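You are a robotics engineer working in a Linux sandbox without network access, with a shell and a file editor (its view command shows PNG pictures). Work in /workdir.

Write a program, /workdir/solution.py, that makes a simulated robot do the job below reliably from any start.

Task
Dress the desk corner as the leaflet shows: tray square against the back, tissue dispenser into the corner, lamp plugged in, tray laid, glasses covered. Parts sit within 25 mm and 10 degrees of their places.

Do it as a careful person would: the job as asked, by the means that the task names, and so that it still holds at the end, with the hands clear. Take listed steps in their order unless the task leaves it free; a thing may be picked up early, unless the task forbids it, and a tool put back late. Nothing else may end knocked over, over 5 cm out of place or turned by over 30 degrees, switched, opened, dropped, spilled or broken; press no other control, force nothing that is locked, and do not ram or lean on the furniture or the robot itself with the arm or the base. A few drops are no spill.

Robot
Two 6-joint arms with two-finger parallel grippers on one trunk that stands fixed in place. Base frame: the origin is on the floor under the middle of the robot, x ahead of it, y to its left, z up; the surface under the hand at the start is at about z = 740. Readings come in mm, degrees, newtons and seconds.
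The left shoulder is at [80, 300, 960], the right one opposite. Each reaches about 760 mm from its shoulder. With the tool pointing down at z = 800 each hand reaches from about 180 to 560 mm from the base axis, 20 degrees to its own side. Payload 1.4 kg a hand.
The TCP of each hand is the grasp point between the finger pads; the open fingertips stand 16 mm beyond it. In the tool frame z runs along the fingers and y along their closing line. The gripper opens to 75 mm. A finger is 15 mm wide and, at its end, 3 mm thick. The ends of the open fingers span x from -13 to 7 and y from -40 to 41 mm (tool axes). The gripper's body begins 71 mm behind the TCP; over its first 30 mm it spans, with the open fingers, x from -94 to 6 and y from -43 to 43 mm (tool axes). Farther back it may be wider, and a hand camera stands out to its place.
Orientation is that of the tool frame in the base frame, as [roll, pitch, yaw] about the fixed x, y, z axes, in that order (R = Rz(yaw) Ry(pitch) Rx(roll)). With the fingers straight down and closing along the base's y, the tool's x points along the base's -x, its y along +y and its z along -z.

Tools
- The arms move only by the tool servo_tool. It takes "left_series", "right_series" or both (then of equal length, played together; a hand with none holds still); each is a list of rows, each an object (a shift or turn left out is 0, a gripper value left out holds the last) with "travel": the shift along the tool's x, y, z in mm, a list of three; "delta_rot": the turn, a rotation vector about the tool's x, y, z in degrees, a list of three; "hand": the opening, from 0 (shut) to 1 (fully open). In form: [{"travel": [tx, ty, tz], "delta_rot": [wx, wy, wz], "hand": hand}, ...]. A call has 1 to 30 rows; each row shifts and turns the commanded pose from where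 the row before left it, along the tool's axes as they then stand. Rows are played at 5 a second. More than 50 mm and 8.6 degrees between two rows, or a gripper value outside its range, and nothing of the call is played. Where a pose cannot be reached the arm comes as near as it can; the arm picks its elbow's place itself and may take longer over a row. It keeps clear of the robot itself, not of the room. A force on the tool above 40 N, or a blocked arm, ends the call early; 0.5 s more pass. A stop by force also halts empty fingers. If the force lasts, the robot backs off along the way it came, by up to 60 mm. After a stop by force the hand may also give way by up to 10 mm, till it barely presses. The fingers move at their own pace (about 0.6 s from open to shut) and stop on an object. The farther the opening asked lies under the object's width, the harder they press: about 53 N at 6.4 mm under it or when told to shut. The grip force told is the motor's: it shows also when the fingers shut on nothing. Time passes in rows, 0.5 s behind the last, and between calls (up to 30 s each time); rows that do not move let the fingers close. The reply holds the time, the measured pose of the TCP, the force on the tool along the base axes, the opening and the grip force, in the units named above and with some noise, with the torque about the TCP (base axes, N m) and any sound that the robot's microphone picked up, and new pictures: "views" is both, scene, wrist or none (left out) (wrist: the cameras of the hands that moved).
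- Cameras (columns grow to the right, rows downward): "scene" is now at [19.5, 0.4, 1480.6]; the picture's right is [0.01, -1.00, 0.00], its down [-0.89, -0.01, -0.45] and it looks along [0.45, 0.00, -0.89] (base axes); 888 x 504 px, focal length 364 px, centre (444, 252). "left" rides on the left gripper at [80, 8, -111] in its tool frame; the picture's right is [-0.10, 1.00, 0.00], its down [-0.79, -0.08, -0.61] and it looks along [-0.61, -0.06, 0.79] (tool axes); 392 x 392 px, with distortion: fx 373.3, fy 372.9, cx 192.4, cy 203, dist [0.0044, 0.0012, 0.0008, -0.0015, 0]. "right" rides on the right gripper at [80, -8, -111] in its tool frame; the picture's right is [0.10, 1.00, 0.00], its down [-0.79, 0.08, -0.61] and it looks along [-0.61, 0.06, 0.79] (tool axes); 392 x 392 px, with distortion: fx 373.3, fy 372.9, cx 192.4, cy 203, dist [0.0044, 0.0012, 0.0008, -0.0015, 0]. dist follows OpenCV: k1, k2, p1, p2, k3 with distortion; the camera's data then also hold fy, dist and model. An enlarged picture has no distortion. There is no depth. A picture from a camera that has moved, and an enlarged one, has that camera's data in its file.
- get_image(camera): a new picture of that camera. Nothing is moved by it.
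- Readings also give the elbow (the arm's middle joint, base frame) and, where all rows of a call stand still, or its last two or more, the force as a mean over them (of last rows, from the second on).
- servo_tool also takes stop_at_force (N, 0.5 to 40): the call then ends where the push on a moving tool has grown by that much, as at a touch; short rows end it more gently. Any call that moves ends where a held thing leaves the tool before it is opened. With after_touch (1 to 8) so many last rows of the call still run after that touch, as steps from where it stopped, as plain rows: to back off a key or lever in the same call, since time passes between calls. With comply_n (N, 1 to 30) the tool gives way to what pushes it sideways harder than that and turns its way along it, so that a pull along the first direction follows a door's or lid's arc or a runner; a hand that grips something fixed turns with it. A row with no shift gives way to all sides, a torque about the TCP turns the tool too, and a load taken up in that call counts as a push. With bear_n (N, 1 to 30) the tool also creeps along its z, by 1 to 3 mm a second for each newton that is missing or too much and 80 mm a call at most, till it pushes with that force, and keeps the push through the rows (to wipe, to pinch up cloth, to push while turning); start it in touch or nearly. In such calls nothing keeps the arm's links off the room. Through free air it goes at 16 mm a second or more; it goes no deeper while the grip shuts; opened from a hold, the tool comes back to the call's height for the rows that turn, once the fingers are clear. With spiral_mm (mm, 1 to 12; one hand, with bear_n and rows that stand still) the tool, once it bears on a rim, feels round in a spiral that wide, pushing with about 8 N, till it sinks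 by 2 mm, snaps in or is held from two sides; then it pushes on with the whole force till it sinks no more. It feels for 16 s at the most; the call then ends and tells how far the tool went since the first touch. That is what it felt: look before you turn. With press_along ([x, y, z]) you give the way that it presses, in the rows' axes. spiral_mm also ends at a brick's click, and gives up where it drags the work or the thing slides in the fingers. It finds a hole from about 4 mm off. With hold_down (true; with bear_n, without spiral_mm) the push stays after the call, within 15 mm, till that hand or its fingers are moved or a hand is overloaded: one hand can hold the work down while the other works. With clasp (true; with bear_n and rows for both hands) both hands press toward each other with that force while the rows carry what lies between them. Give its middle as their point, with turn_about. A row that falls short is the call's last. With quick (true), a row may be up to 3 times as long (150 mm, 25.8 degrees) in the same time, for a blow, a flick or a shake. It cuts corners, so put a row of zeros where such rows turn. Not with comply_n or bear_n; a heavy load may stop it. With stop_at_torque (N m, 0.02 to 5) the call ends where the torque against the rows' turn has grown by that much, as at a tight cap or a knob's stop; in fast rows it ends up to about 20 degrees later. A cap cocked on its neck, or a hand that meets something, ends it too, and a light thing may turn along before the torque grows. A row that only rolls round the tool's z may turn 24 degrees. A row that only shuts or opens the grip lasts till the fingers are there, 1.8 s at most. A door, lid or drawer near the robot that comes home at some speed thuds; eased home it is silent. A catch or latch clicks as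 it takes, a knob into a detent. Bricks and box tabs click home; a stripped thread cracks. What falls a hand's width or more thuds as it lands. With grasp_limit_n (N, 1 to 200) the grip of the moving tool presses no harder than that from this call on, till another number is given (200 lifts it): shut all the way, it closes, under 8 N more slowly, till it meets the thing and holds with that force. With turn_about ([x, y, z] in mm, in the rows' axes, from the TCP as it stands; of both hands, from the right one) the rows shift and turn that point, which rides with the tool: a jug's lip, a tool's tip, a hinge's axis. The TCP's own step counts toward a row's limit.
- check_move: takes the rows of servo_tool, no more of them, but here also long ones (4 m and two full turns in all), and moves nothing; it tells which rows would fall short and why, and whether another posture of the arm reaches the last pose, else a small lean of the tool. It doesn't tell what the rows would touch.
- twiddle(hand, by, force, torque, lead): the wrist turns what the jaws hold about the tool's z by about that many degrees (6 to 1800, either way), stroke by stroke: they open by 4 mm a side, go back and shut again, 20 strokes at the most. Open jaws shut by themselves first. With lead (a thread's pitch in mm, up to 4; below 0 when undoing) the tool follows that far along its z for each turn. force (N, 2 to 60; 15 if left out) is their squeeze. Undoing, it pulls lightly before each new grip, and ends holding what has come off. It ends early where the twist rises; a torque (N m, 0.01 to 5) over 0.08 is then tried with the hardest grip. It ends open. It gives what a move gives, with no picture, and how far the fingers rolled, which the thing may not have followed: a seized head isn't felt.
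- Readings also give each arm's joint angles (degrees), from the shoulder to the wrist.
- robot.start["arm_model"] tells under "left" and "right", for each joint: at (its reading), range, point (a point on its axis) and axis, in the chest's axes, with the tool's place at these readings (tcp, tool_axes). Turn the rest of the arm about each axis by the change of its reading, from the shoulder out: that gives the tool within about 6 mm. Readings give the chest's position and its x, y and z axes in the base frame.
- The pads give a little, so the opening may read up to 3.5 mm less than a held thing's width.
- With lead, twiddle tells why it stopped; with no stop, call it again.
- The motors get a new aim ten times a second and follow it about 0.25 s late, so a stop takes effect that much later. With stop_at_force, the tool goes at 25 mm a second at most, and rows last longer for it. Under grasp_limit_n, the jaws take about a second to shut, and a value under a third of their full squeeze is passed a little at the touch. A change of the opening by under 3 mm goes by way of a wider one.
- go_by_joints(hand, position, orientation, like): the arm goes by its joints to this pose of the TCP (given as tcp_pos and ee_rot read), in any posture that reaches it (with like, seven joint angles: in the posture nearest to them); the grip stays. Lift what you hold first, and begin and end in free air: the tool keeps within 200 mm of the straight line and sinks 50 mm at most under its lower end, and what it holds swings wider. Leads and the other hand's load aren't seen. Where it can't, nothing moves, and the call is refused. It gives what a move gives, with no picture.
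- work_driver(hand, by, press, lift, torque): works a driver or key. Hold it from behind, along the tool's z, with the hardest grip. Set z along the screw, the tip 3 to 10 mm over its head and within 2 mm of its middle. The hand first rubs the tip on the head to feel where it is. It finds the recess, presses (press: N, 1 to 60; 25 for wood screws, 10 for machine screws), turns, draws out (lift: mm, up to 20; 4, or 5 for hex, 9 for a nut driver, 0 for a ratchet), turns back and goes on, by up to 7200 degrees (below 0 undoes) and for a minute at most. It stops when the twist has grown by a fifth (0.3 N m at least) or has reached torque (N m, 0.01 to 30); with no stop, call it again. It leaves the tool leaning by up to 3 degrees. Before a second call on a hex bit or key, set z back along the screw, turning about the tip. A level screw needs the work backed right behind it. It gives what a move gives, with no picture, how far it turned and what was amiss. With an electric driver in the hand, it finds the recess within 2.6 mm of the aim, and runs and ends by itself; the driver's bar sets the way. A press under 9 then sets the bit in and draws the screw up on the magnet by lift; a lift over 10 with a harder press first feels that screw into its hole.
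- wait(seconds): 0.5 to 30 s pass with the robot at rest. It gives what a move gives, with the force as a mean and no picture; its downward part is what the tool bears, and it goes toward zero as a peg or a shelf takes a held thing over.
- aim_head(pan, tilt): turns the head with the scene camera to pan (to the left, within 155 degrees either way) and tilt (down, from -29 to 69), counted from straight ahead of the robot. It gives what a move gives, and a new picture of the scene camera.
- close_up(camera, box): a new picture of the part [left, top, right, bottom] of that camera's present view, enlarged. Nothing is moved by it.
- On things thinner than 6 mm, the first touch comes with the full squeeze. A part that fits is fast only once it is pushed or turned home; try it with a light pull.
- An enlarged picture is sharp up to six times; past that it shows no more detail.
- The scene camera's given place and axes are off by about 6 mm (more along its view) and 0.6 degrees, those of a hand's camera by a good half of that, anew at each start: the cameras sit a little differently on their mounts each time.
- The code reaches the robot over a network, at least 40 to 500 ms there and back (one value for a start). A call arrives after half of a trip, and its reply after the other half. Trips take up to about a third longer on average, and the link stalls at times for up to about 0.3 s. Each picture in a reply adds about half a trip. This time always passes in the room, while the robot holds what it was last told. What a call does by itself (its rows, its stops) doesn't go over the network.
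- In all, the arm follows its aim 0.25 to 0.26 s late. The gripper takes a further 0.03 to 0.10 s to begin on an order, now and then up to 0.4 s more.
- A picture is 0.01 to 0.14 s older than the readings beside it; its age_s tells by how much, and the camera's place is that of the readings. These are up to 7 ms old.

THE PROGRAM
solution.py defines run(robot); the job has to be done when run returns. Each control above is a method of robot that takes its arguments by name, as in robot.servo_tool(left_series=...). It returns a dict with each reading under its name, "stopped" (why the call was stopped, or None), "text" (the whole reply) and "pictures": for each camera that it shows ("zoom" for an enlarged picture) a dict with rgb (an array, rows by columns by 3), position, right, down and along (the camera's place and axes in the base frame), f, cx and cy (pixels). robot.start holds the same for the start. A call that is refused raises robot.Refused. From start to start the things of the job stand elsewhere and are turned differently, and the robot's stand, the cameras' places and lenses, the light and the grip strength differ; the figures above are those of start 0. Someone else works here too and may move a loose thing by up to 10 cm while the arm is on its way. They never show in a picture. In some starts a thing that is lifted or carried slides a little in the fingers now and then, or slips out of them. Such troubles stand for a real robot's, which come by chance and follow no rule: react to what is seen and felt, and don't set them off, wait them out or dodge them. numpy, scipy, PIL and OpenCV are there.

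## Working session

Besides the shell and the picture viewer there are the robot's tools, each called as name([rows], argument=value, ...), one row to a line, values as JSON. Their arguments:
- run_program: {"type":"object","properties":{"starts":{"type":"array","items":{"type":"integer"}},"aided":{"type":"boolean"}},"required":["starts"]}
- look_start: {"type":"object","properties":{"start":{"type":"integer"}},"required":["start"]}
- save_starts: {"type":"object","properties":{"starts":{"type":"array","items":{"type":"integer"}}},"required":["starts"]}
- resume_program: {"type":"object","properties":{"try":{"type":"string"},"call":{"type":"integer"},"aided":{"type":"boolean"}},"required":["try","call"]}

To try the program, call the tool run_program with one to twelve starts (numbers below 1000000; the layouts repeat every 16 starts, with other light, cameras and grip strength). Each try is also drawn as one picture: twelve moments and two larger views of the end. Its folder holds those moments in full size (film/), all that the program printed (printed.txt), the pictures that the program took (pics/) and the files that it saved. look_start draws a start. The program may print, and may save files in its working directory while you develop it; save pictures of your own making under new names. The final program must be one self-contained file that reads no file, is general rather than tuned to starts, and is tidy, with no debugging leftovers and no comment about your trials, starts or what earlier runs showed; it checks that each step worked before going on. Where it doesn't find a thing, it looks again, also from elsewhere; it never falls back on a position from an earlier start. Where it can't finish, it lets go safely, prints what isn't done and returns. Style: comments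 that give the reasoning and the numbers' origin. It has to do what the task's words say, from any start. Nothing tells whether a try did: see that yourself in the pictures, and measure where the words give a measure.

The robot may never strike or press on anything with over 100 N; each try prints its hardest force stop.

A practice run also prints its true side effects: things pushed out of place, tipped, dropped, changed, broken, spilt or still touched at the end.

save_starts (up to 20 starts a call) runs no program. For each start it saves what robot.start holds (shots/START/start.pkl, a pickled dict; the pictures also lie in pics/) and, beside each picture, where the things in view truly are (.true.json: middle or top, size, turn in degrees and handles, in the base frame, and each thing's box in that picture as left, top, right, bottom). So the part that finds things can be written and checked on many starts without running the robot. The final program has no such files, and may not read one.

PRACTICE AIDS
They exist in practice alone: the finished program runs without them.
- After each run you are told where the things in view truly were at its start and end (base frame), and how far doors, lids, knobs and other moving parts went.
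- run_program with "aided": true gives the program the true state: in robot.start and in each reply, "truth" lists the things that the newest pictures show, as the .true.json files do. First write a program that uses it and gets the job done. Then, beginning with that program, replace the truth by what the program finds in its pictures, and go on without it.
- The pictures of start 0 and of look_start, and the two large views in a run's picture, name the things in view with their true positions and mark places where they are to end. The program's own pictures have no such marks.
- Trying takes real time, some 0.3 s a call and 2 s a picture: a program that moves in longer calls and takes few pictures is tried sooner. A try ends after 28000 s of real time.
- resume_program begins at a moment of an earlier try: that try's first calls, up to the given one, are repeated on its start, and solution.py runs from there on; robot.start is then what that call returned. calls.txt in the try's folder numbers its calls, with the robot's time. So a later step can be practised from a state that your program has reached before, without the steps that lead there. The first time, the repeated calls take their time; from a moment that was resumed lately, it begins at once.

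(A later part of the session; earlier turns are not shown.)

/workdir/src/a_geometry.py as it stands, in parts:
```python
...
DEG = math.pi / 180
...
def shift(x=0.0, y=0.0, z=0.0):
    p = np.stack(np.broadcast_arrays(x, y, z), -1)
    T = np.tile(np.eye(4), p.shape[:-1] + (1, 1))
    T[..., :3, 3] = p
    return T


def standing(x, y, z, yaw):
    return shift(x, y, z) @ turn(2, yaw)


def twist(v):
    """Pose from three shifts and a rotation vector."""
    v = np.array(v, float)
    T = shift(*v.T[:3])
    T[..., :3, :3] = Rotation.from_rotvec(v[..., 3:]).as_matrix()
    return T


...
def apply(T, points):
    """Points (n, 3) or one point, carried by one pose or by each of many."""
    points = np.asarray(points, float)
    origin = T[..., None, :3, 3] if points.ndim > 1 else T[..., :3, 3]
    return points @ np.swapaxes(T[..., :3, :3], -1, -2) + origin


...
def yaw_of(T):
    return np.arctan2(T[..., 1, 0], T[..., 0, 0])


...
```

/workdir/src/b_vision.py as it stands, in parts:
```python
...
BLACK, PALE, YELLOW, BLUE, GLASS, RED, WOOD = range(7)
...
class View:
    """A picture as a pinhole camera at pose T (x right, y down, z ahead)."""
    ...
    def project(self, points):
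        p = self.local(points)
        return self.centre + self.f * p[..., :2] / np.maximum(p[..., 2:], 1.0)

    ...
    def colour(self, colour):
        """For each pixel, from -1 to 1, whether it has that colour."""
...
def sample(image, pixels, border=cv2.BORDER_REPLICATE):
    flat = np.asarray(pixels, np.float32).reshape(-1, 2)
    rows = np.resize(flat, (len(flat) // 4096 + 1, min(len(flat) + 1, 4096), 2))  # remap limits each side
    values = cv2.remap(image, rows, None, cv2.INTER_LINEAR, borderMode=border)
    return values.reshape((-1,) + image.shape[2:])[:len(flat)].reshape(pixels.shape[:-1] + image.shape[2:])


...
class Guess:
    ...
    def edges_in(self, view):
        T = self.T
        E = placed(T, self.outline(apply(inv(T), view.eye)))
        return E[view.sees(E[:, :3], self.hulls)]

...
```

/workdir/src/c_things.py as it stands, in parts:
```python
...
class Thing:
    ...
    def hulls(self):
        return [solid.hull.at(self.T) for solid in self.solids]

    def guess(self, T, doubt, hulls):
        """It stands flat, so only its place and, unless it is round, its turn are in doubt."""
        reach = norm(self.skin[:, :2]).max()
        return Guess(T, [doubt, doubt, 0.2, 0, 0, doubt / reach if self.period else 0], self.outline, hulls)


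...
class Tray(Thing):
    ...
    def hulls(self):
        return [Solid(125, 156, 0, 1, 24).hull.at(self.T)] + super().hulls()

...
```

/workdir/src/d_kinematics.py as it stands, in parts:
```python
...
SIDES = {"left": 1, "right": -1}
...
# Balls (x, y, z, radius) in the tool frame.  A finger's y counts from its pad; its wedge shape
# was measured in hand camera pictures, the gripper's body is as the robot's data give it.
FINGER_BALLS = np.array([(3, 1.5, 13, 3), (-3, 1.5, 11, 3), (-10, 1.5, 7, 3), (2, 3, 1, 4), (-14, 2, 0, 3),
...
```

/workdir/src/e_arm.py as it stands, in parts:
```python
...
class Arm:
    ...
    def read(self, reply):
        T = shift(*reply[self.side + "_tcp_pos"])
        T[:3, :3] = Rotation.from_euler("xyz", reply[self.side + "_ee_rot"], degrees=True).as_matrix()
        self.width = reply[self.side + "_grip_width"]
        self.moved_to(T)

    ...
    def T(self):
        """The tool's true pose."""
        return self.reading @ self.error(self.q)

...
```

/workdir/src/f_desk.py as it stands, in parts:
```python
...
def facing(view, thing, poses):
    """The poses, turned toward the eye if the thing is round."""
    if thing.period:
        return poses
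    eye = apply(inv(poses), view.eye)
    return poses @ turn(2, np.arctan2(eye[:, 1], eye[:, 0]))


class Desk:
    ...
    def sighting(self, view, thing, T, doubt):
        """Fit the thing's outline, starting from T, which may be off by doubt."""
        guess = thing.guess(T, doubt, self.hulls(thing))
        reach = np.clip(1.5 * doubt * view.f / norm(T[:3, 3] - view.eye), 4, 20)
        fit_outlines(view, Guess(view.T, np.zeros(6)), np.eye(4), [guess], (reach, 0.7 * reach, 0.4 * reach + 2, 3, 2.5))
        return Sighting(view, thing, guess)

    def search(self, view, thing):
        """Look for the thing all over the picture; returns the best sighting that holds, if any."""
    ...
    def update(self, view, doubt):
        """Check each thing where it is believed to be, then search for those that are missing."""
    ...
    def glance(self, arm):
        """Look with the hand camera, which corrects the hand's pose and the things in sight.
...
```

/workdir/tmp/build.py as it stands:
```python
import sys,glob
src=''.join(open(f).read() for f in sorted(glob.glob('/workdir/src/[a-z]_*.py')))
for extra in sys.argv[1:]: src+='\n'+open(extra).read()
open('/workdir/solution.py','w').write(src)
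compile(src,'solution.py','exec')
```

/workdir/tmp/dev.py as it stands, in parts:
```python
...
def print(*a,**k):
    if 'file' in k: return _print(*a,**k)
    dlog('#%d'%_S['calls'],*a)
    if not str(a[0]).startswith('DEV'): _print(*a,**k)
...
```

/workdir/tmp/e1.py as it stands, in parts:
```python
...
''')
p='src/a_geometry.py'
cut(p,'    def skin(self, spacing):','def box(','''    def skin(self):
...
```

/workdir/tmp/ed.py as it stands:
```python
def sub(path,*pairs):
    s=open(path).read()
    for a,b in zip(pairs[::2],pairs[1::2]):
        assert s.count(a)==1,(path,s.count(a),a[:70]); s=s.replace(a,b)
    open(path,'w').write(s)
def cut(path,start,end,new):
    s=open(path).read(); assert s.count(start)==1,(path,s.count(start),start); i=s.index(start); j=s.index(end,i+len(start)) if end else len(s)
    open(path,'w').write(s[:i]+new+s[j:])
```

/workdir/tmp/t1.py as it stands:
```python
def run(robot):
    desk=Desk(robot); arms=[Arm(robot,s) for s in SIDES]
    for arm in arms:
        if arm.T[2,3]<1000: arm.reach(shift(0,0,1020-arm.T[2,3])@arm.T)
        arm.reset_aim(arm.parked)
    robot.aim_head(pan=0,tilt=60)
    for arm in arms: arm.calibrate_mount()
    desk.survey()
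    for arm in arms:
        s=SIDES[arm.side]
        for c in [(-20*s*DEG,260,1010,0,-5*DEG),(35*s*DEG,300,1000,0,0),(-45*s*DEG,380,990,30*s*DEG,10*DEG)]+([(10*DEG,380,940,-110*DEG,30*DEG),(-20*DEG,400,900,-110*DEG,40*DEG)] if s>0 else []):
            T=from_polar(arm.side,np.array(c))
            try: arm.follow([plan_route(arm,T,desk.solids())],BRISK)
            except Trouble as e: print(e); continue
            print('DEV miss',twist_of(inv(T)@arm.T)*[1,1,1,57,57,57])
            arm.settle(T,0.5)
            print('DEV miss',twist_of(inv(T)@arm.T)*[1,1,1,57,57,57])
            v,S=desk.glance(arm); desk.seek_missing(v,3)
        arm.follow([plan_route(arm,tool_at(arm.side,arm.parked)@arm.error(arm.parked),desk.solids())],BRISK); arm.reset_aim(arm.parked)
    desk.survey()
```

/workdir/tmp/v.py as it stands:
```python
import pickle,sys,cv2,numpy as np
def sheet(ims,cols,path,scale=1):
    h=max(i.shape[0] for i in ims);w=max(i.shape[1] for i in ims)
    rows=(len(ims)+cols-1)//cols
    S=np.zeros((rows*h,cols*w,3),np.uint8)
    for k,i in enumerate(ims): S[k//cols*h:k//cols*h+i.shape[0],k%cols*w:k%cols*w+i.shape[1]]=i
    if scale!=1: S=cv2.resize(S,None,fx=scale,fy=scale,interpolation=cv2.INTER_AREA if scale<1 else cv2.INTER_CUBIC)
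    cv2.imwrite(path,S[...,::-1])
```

run_program(starts=[9], aided=true)

```text
start 9: the program ran to its end; ended at 22 s after 24 calls; force stops 0; side effects: none; picture: runs/013_start9/film.png
truly, at the start (base frame, mm): guest tray middle [328.0, 58.0, 749.0], turned 8.0 degrees; tissue dispenser middle [312.0, 349.0, 769.0], turned 38.0 degrees; mini water bottle middle [283.0, -262.0, 808.0], turned -1.0 degrees; small tumbler middle [365.0, -261.0, 781.0], turned 97.0 degrees; glass cover middle [300.0, -172.0, 748.0], turned -126.0 degrees; mini water bottle middle [408.0, -149.0, 808.0], turned 120.0 degrees; small tumbler middle [256.0, -397.0, 781.0], turned -66.0 degrees; glass cover middle [210.0, -306.0, 748.0], turned -177.0 degrees; television handset middle [431.0, 547.0, 749.0], turned 102.0 degrees; plug-in lamp middle [242.0, 578.0, 771.0], turned -108.0 degrees
truly, at the end (base frame, mm): guest tray middle [328.0, 58.0, 749.0], turned 8.0 degrees; tissue dispenser middle [312.0, 349.0, 769.0], turned 38.0 degrees; mini water bottle middle [283.0, -262.0, 808.0], turned -1.0 degrees; small tumbler middle [365.0, -261.0, 781.0], turned 97.0 degrees; glass cover middle [300.0, -172.0, 748.0], turned -126.0 degrees; mini water bottle middle [408.0, -149.0, 808.0], turned 120.0 degrees; small tumbler middle [256.0, -397.0, 781.0], turned -66.0 degrees; glass cover middle [210.0, -306.0, 748.0], turned -177.0 degrees; television handset middle [431.0, 547.0, 749.0], turned 102.0 degrees; plug-in lamp middle [242.0, 578.0, 771.0], turned -108.0 degrees
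Traceback (most recent call last):
  File "solution.py", line 1370, in run
    try: _run(_Spy(robot))
         ~~~~^^^^^^^^^^^^^
  File "solution.py", line 1293, in run
    try: arm.follow([plan_route(arm,T,desk.solids())],BRISK)
                     ~~~~~~~~~~^^^^^^^^^^^^^^^^^^^^^
  File "solution.py", line 1269, in plan_route
    cost, faults = judge(controls)
                   ~~~~~^^^^^^^^^^
  File "solution.py", line 1252, in judge
    q, slack = arm.postures(poses)
               ~~~~~~~~~~~~^^^^^^^
  File "solution.py", line 856, in postures
    q, slack = joints_for(self.side, T @ inv(self.error(q)))
                                             ~~~~~~~~~~^^^
  File "solution.py", line 845, in error
    return twist(rates @ self.errors + sag)
  File "solution.py", line 52, in twist
    T[..., :3, :3] = Rotation.from_rotvec(v[..., 3:]).as_matrix()
                     ~~~~~~~~~~~~~~~~~~~~^^^^^^^^^^^^
  File "scipy/spatial/transform/_rotation.pyx", line 1280, in scipy.spatial.transform._rotation.Rotation.from_rotvec
ValueError: Expected `rot_vec` to have shape (3,) or (N, 3), got (20, 41, 3)

calls 24 cpu 5
```

```bash
cd /workdir && python3 - <<'E'
import sys;sys.path.insert(0,'tmp')
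from ed import *
sub('src/a_geometry.py','''    T = shift(*v.T[:3])
    T[..., :3, :3] = Rotation.from_rotvec(v[..., 3:]).as_matrix()
''','''    T = shift(v[..., 0], v[..., 1], v[..., 2])
    T[..., :3, :3] = Rotation.from_rotvec(v[..., 3:].reshape(-1, 3)).as_matrix().reshape(v.shape[:-1] + (3, 3))
''')
E
python3 tmp/build.py tmp/t1.py tmp/dev.py; cat runs/013_start9/dev.txt | head
```

```text
#6 DEV mount left [-3.7  2.6  0.3] 0.99
#8 DEV mount left [-3.7  2.7  0.2] 0.98
#10 DEV mount left [-3.7  2.6  0.2] 1.0
#14 DEV mount right [ 2.3 -0.9 -1.7] 1.0
#16 DEV mount right [ 2.3 -0.8 -1.7] 1.0
#18 DEV mount right [ 2.3 -0.9 -1.6] 1.0
#24 s001 tra(-0,-0,-0,-0d) tis(0,0,0,0d) bot(-0,-1,0) bot(-0,-0,1) lam(1,0,-0,-1d tilt90) cov(-0,-1,1) cov(-0,0,1) remMISSING tum(0,0,-0) tum(0,1,-0)
#24 Traceback (most recent call last):
  File "solution.py", line 1370, in run
    try: _run(_Spy(robot))
```

run_program(starts=[9], aided=true)

```text
start 9: the program ran to its end; ended at 113 s after 66 calls; force stops 0; side effects: none; picture: runs/014_start9/film.png
truly, at the start (base frame, mm): guest tray middle [328.0, 58.0, 749.0], turned 8.0 degrees; tissue dispenser middle [312.0, 349.0, 769.0], turned 38.0 degrees; mini water bottle middle [283.0, -262.0, 808.0], turned -1.0 degrees; small tumbler middle [365.0, -261.0, 781.0], turned 97.0 degrees; glass cover middle [300.0, -172.0, 748.0], turned -126.0 degrees; mini water bottle middle [408.0, -149.0, 808.0], turned 120.0 degrees; small tumbler middle [256.0, -397.0, 781.0], turned -66.0 degrees; glass cover middle [210.0, -306.0, 748.0], turned -177.0 degrees; television handset middle [431.0, 547.0, 749.0], turned 102.0 degrees; plug-in lamp middle [242.0, 578.0, 771.0], turned -108.0 degrees
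truly, at the end (base frame, mm): guest tray middle [328.0, 58.0, 749.0], turned 8.0 degrees; tissue dispenser middle [312.0, 349.0, 769.0], turned 38.0 degrees; mini water bottle middle [283.0, -262.0, 808.0], turned -1.0 degrees; small tumbler middle [365.0, -261.0, 781.0], turned 97.0 degrees; glass cover middle [300.0, -172.0, 748.0], turned -126.0 degrees; mini water bottle middle [408.0, -149.0, 808.0], turned 120.0 degrees; small tumbler middle [256.0, -397.0, 781.0], turned -66.0 degrees; glass cover middle [210.0, -306.0, 748.0], turned -177.0 degrees; television handset middle [431.0, 547.0, 749.0], turned 102.0 degrees; plug-in lamp middle [242.0, 578.0, 771.0], turned -108.0 degrees
the left arm stopped: ['chest axes: [[1.0, 0.0, 0.0], [0.0, 1.0, 0.0], [0.0, 0.0, 1.0]]', 'head pan, tilt: [0.1, 59.9]']
the left arm stopped: ['chest axes: [[1.0, 0.0, 0.0], [0.0, 1.0, 0.0], [0.0, 0.0, 1.0]]', 'head pan, tilt: [0.1, 59.9]']
calls 66 cpu 10
```

```bash
cd /workdir && cut -c1-420 runs/014_start9/dev.txt | tail -n +7; cat > tmp/sh.py <<'E'
import sys,glob;sys.path.insert(0,'/workdir/tmp')
from v import *
d=glob.glob('/workdir/runs/%03d_*'%int(sys.argv[1]))[0] if sys.argv[1].isdigit() else '/workdir/runs/'+sys.argv[1]
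ims=[]
for a in sys.argv[2:]:
    if a.startswith('x'): continue
    lo,_,hi=a.partition('-')
    for n in range(int(lo),int(hi or lo)+1):
        for f in glob.glob(d+'/[gs]%03d.jpg'%n):
            if hi and '/s' in f[-9:]: continue
            im=cv2.imread(f)[...,::-1].copy(); cv2.putText(im,str(n),(5,25),0,.9,(255,255,0),2); ims.append(im)
sc=[float(a[1:]) for a in sys.argv if a.startswith('x')]
big=ims[0].shape[1]>1000
sheet(ims,min(len(ims),1 if big else 4 if len(ims)>6 else 3),'/workdir/tmp/a.png',sc[0] if sc else 1 if big else .75)
E
python3 tmp/sh.py 14 2-9
```

```text
#24 s001 tra(-0,-0,-0,-0d) tis(0,0,0,0d) bot(-0,-1,0) bot(-0,-0,1) lam(1,0,-0,-1d tilt90) cov(0,-1,1) cov(0,0,1) remMISSING tum(0,0,-0) tum(0,1,-0)
#26 DEV miss [-0.1  1.2  0.8  0.   0.1 -0.1]
#29 DEV miss [-1.8  0.2 -0.8  0.2 -0.2  0. ]
#30 g002 l [ 308.  209. 1015.] d [-2.  -0.9 -4.2] [-0.8 -4.6 -0.8] n190 sh0.96 u2.5 des:1.0/1.0/1.0 tra:0.8/0.8/0.4(-1,-3,-0,-1d)
#31 DEV miss [ 3.   1.3  1.4 -0.1  0.5  0.1]
#34 DEV miss [ 0.4  0.3 -0.   0.1 -0.  -0.2]
#35 g003 l [304. 473. 999.] d [0.8 1.4 1.2] [-0.3 -0.  -0.3] n133 sh0.90 u1.4 tis:1.0/1.0/0.4(-0,0,0,0d) lam:1.0/1.0/0.9(1,-0,-0,-1d tilt90)
#36 DEV miss [-0.3  1.   0.8  0.1 -0.  -0. ]
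#39 DEV miss [ 0.2 -0.4  0.   0.1 -0.   0.1]
#40 g004 l [324.  28. 990.] d [ 3.  -4.2 -1. ] [ 0.3 -0.1 -0.6] n193 sh0.93 u2.1 des:0.9/0.9/0.5 tra:1.0/1.0/0.3(-1,-1,-0,-0d) bot:0.8/1.0/0.8(-1,-2,1)
#41 REPLY servo_tool None left hand out of reach, approached as far as the arm can: row 21 (row 21: joint 4 at its end (1 is at the shoulder); short by 12.0 mm and 2.0 degrees)|left joints allow a turn about the tool's z of: [0.0, -240.0]
#41 the left arm stopped: ['chest axes: [[1.0, 0.0, 0.0], [0.0, 1.0, 0.0], [0.0, 0.0, 1.0]]', 'head pan, tilt: [0.1, 59.9]']
#42 REPLY servo_tool None left hand out of reach, approached as far as the arm can: row 3 (row 3: joint 4, 6 at its end (1 is at the shoulder); short by 7.0 mm and 3.0 degrees)|left joints allow a turn about the tool's z of: [0.0, -240.0]
#42 the left arm stopped: ['chest axes: [[1.0, 0.0, 0.0], [0.0, 1.0, 0.0], [0.0, 0.0, 1.0]]', 'head pan, tilt: [0.1, 59.9]']
#47 DEV miss [ 0.3  0.1  2.1 -0.1  0.  -0.1]
#48 DEV miss [-0.5  0.   0.1  0.  -0.1 -0.1]
#49 g005 r [ 307. -211. 1012.] d [-2.4 -0.7 -2. ] [-1.4 -1.1 -1.1] n289 sh0.97 u1.5 bot:1.0/1.0/1.0(-0,-1,1) bot:1.0/1.0/0.5(0,0,1) cov:1.0/1.0/1.0(0,-1,1) tum:1.0/0.9/1.0(-0,0,-0)
#50 DEV miss [ 0.1 -1.2  1.2  0.   0.1 -0.1]
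#53 DEV miss [ 0.2  0.7  0.2  0.   0.1 -0.1]
#54 g006 r [ 307. -471. 1000.] d [-0.3  0.7 -0.2] [-0.1  0.  -0. ] 
#55 DEV miss [ 2.3  0.3  0.1 -0.1  0.1 -0.1]
#58 DEV miss [-0.1  0.3 -1.6 -0.2 -0.2 -0.1]
#59 g007 r [329. -32. 991.] d [-0.3 -1.6  0.9] [ 0.3  0.4 -0.3] n215 sh0.99 u1.6 des:0.8/1.0/0.8 tra:1.0/1.0/0.4(-0,-1,-0,-0d) bot:0.8/1.0/0.4(-0,-1,1)
#66 s008 tra(-0,-0,-0,-0d) tis(0,0,0,0d) bot(-0,-1,1) bot(-0,-0,1) lam(1,0,-0,-1d tilt90) cov(-0,-0,1) cov(0,0,1) remMISSING tum(0,0,-0) tum(0,1,-0)
#66 calls 66 cpu 10
```

View /workdir/tmp/a.png

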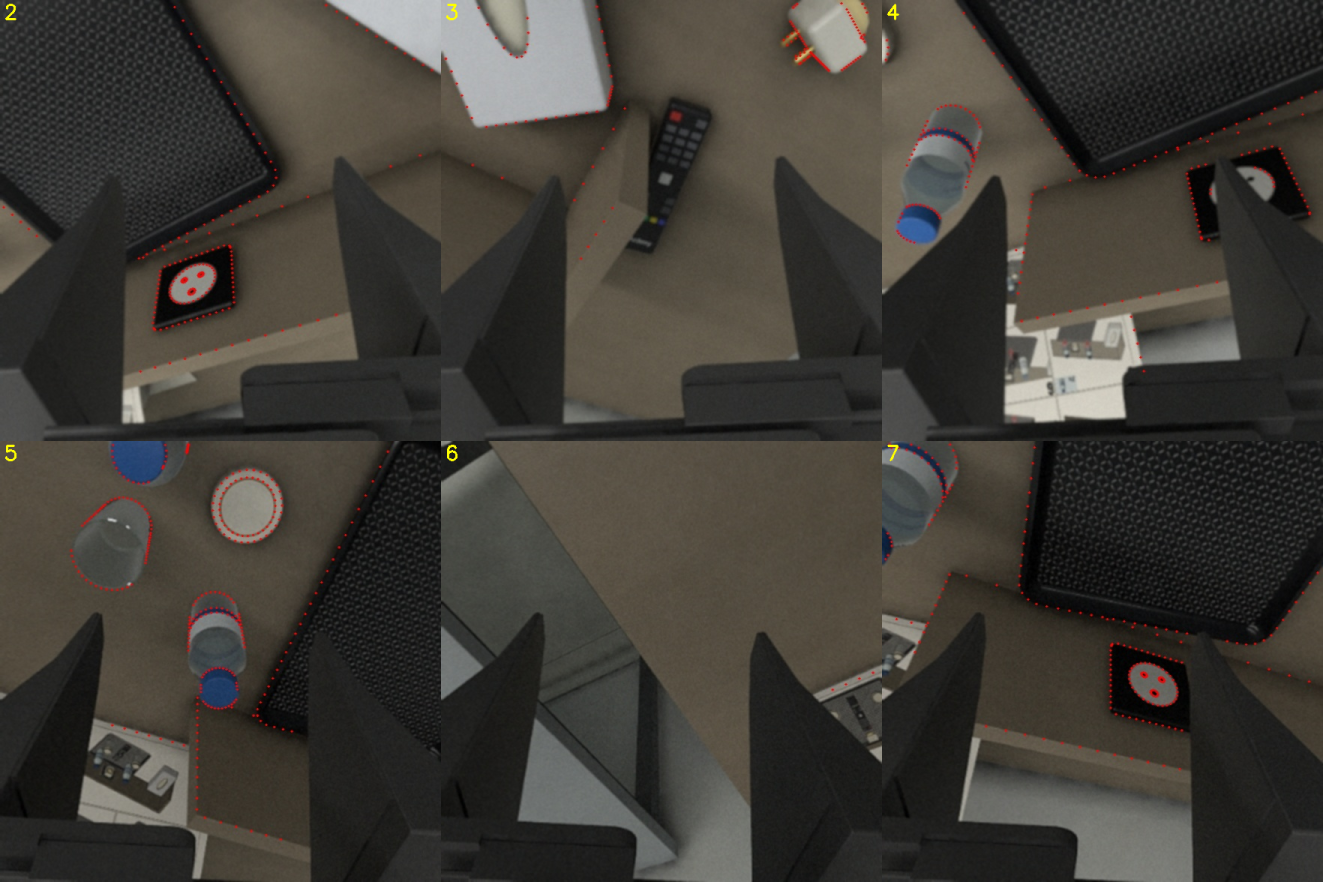

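```bash
cd /workdir && cat > tmp/off.py <<'E'
import sys,pickle,time,glob;sys.path.insert(0,'/workdir/tmp')
from v import *
exec(''.join(open(f).read() for f in sorted(glob.glob('/workdir/src/[a-z]_*.py'))))
np.set_printoptions(linewidth=200,suppress=True,precision=1)
def rundir(r): return glob.glob('/workdir/runs/%03d_*'%r)[0] if isinstance(r,int) else '/workdir/runs/'+r
class FakeRobot:
    def __init__(s,pic=None): s.pic=pic
    def get_image(s,camera): return {'pictures':{camera:s.pic}}
def mkdesk(state,wood={}):
    d=Desk(None)
    for t,(n,T,doubt) in zip([d.corner,d.leaflet]+d.loose,state): t.T,t.doubt=T,doubt
    d.wood=dict(wood); return d
def mkarm(side,robot=None):
    class R: start={side+'_tcp_pos':[300,300*SIDES[side],1030],side+'_ee_rot':[180,0,180],side+'_grip_width':75}
    a=Arm(R,side); a.robot=robot; return a
def load_g(r,n,key='state'):
    G=pickle.load(open(rundir(r)+'/g%03d.pkl'%n,'rb')); d=mkdesk(G[key],G['wood']); a=mkarm(G['arm']['side'],FakeRobot(G['pic']))
    a.__dict__.update(G['arm'])
    if a.held is not None: a.held=d.loose[a.held]; a.grasp=a.held.grasps[a.grasp] if a.grasp<len(a.held.grasps) else a.held.grasps[0]
    return d,a,G
def load_s(r,n,key='state'):
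    G=pickle.load(open(rundir(r)+'/s%03d.pkl'%n,'rb')); d=mkdesk(G[key],G['wood']); T=G['T']
    v=View(dict(rgb=G['rgb'],f=G['f'],cx=G['centre'][0]+.5,cy=G['centre'][1]+.5,position=T[:3,3],right=T[:3,0],down=T[:3,1],along=T[:3,2])); v.wood=G['wood']['scene']; d.scene_pose=T
    return d,v,G
def draw(v,desk,things,k=1,samples=False):
    im=cv2.resize(v.rgb,None,fx=k,fy=k,interpolation=cv2.INTER_CUBIC)
    for t in things:
        if t.T is None: continue
        for u in (v.project(t.guess(t.T,1,desk.hulls(t)).edges_in(v)[:,:3])+.5)*k-.5: cv2.circle(im,(int(u[0]*16),int(u[1]*16)),16,(255,0,0),-1,cv2.LINE_AA,4)
        if samples:
            for u,s in zip((v.project(apply(facing(v,t,t.T[None])[0],t.samples[:,:3]))+.5)*k-.5,t.samples): cv2.circle(im,(int(u[0]*16),int(u[1]*16)),24,(0,255,0) if s[4]>0 else (0,0,255),-1,cv2.LINE_AA,4)
    return im
E
cat > tmp/q.py <<'E'
from off import *
d,a,G=load_g(14,3); v,S=d.glance(a)
t=time.time();r=d.search(v,d.remote);print(time.time()-t,r)
for c in d.candidates: print(c.T[:2,3],round(yaw_of(c.T)/DEG),c.colour,c.guess.share,c.visible,c.guess.seen)
s=d.sighting(v,d.remote,standing(431,547,740,192*DEG),3); print(s.T[:2,3],s.colour,s.guess.share,s.visible)
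d.remote.T=s.T
print(v.wood); print((sample(v.shade,v.project(apply(s.T,d.remote.samples[:,:3])))-v.wood)[[0,2,4,6,8,10,-3,-2,-1]].round(2).tolist())
cm=lambda c:np.dstack([((v.colour(c)+1)*127).astype(np.uint8)]*3)
sheet([draw(v,d,[d.remote],1,True),cm(BLACK),cm(PALE),cm(RED)],4,'a.png')
E
cd tmp && python3 q.py
```

```text
0.08682107925415039 None
[432.6 546.7] 0.38417951020110014 0.94189596 0.7382716049382716
[4.7 0.2 0. ]
[[-0.7799999713897705, -0.1899999976158142, -0.009999999776482582], [-0.800000011920929, -0.20000000298023224, -0.019999999552965164], [-0.8399999737739563, -0.20000000298023224, -0.029999999329447746], [-0.8500000238418579, -0.20999999344348907, -0.019999999552965164], [-0.8199999928474426, -0.20999999344348907, -0.019999999552965164], [-0.8600000143051147, -0.20999999344348907, -0.029999999329447746], [0.14000000059604645, -0.1899999976158142, -0.009999999776482582], [-0.30000001192092896, 0.699999988079071, -0.41999998688697815], [0.0, 0.0, 0.0]]
```

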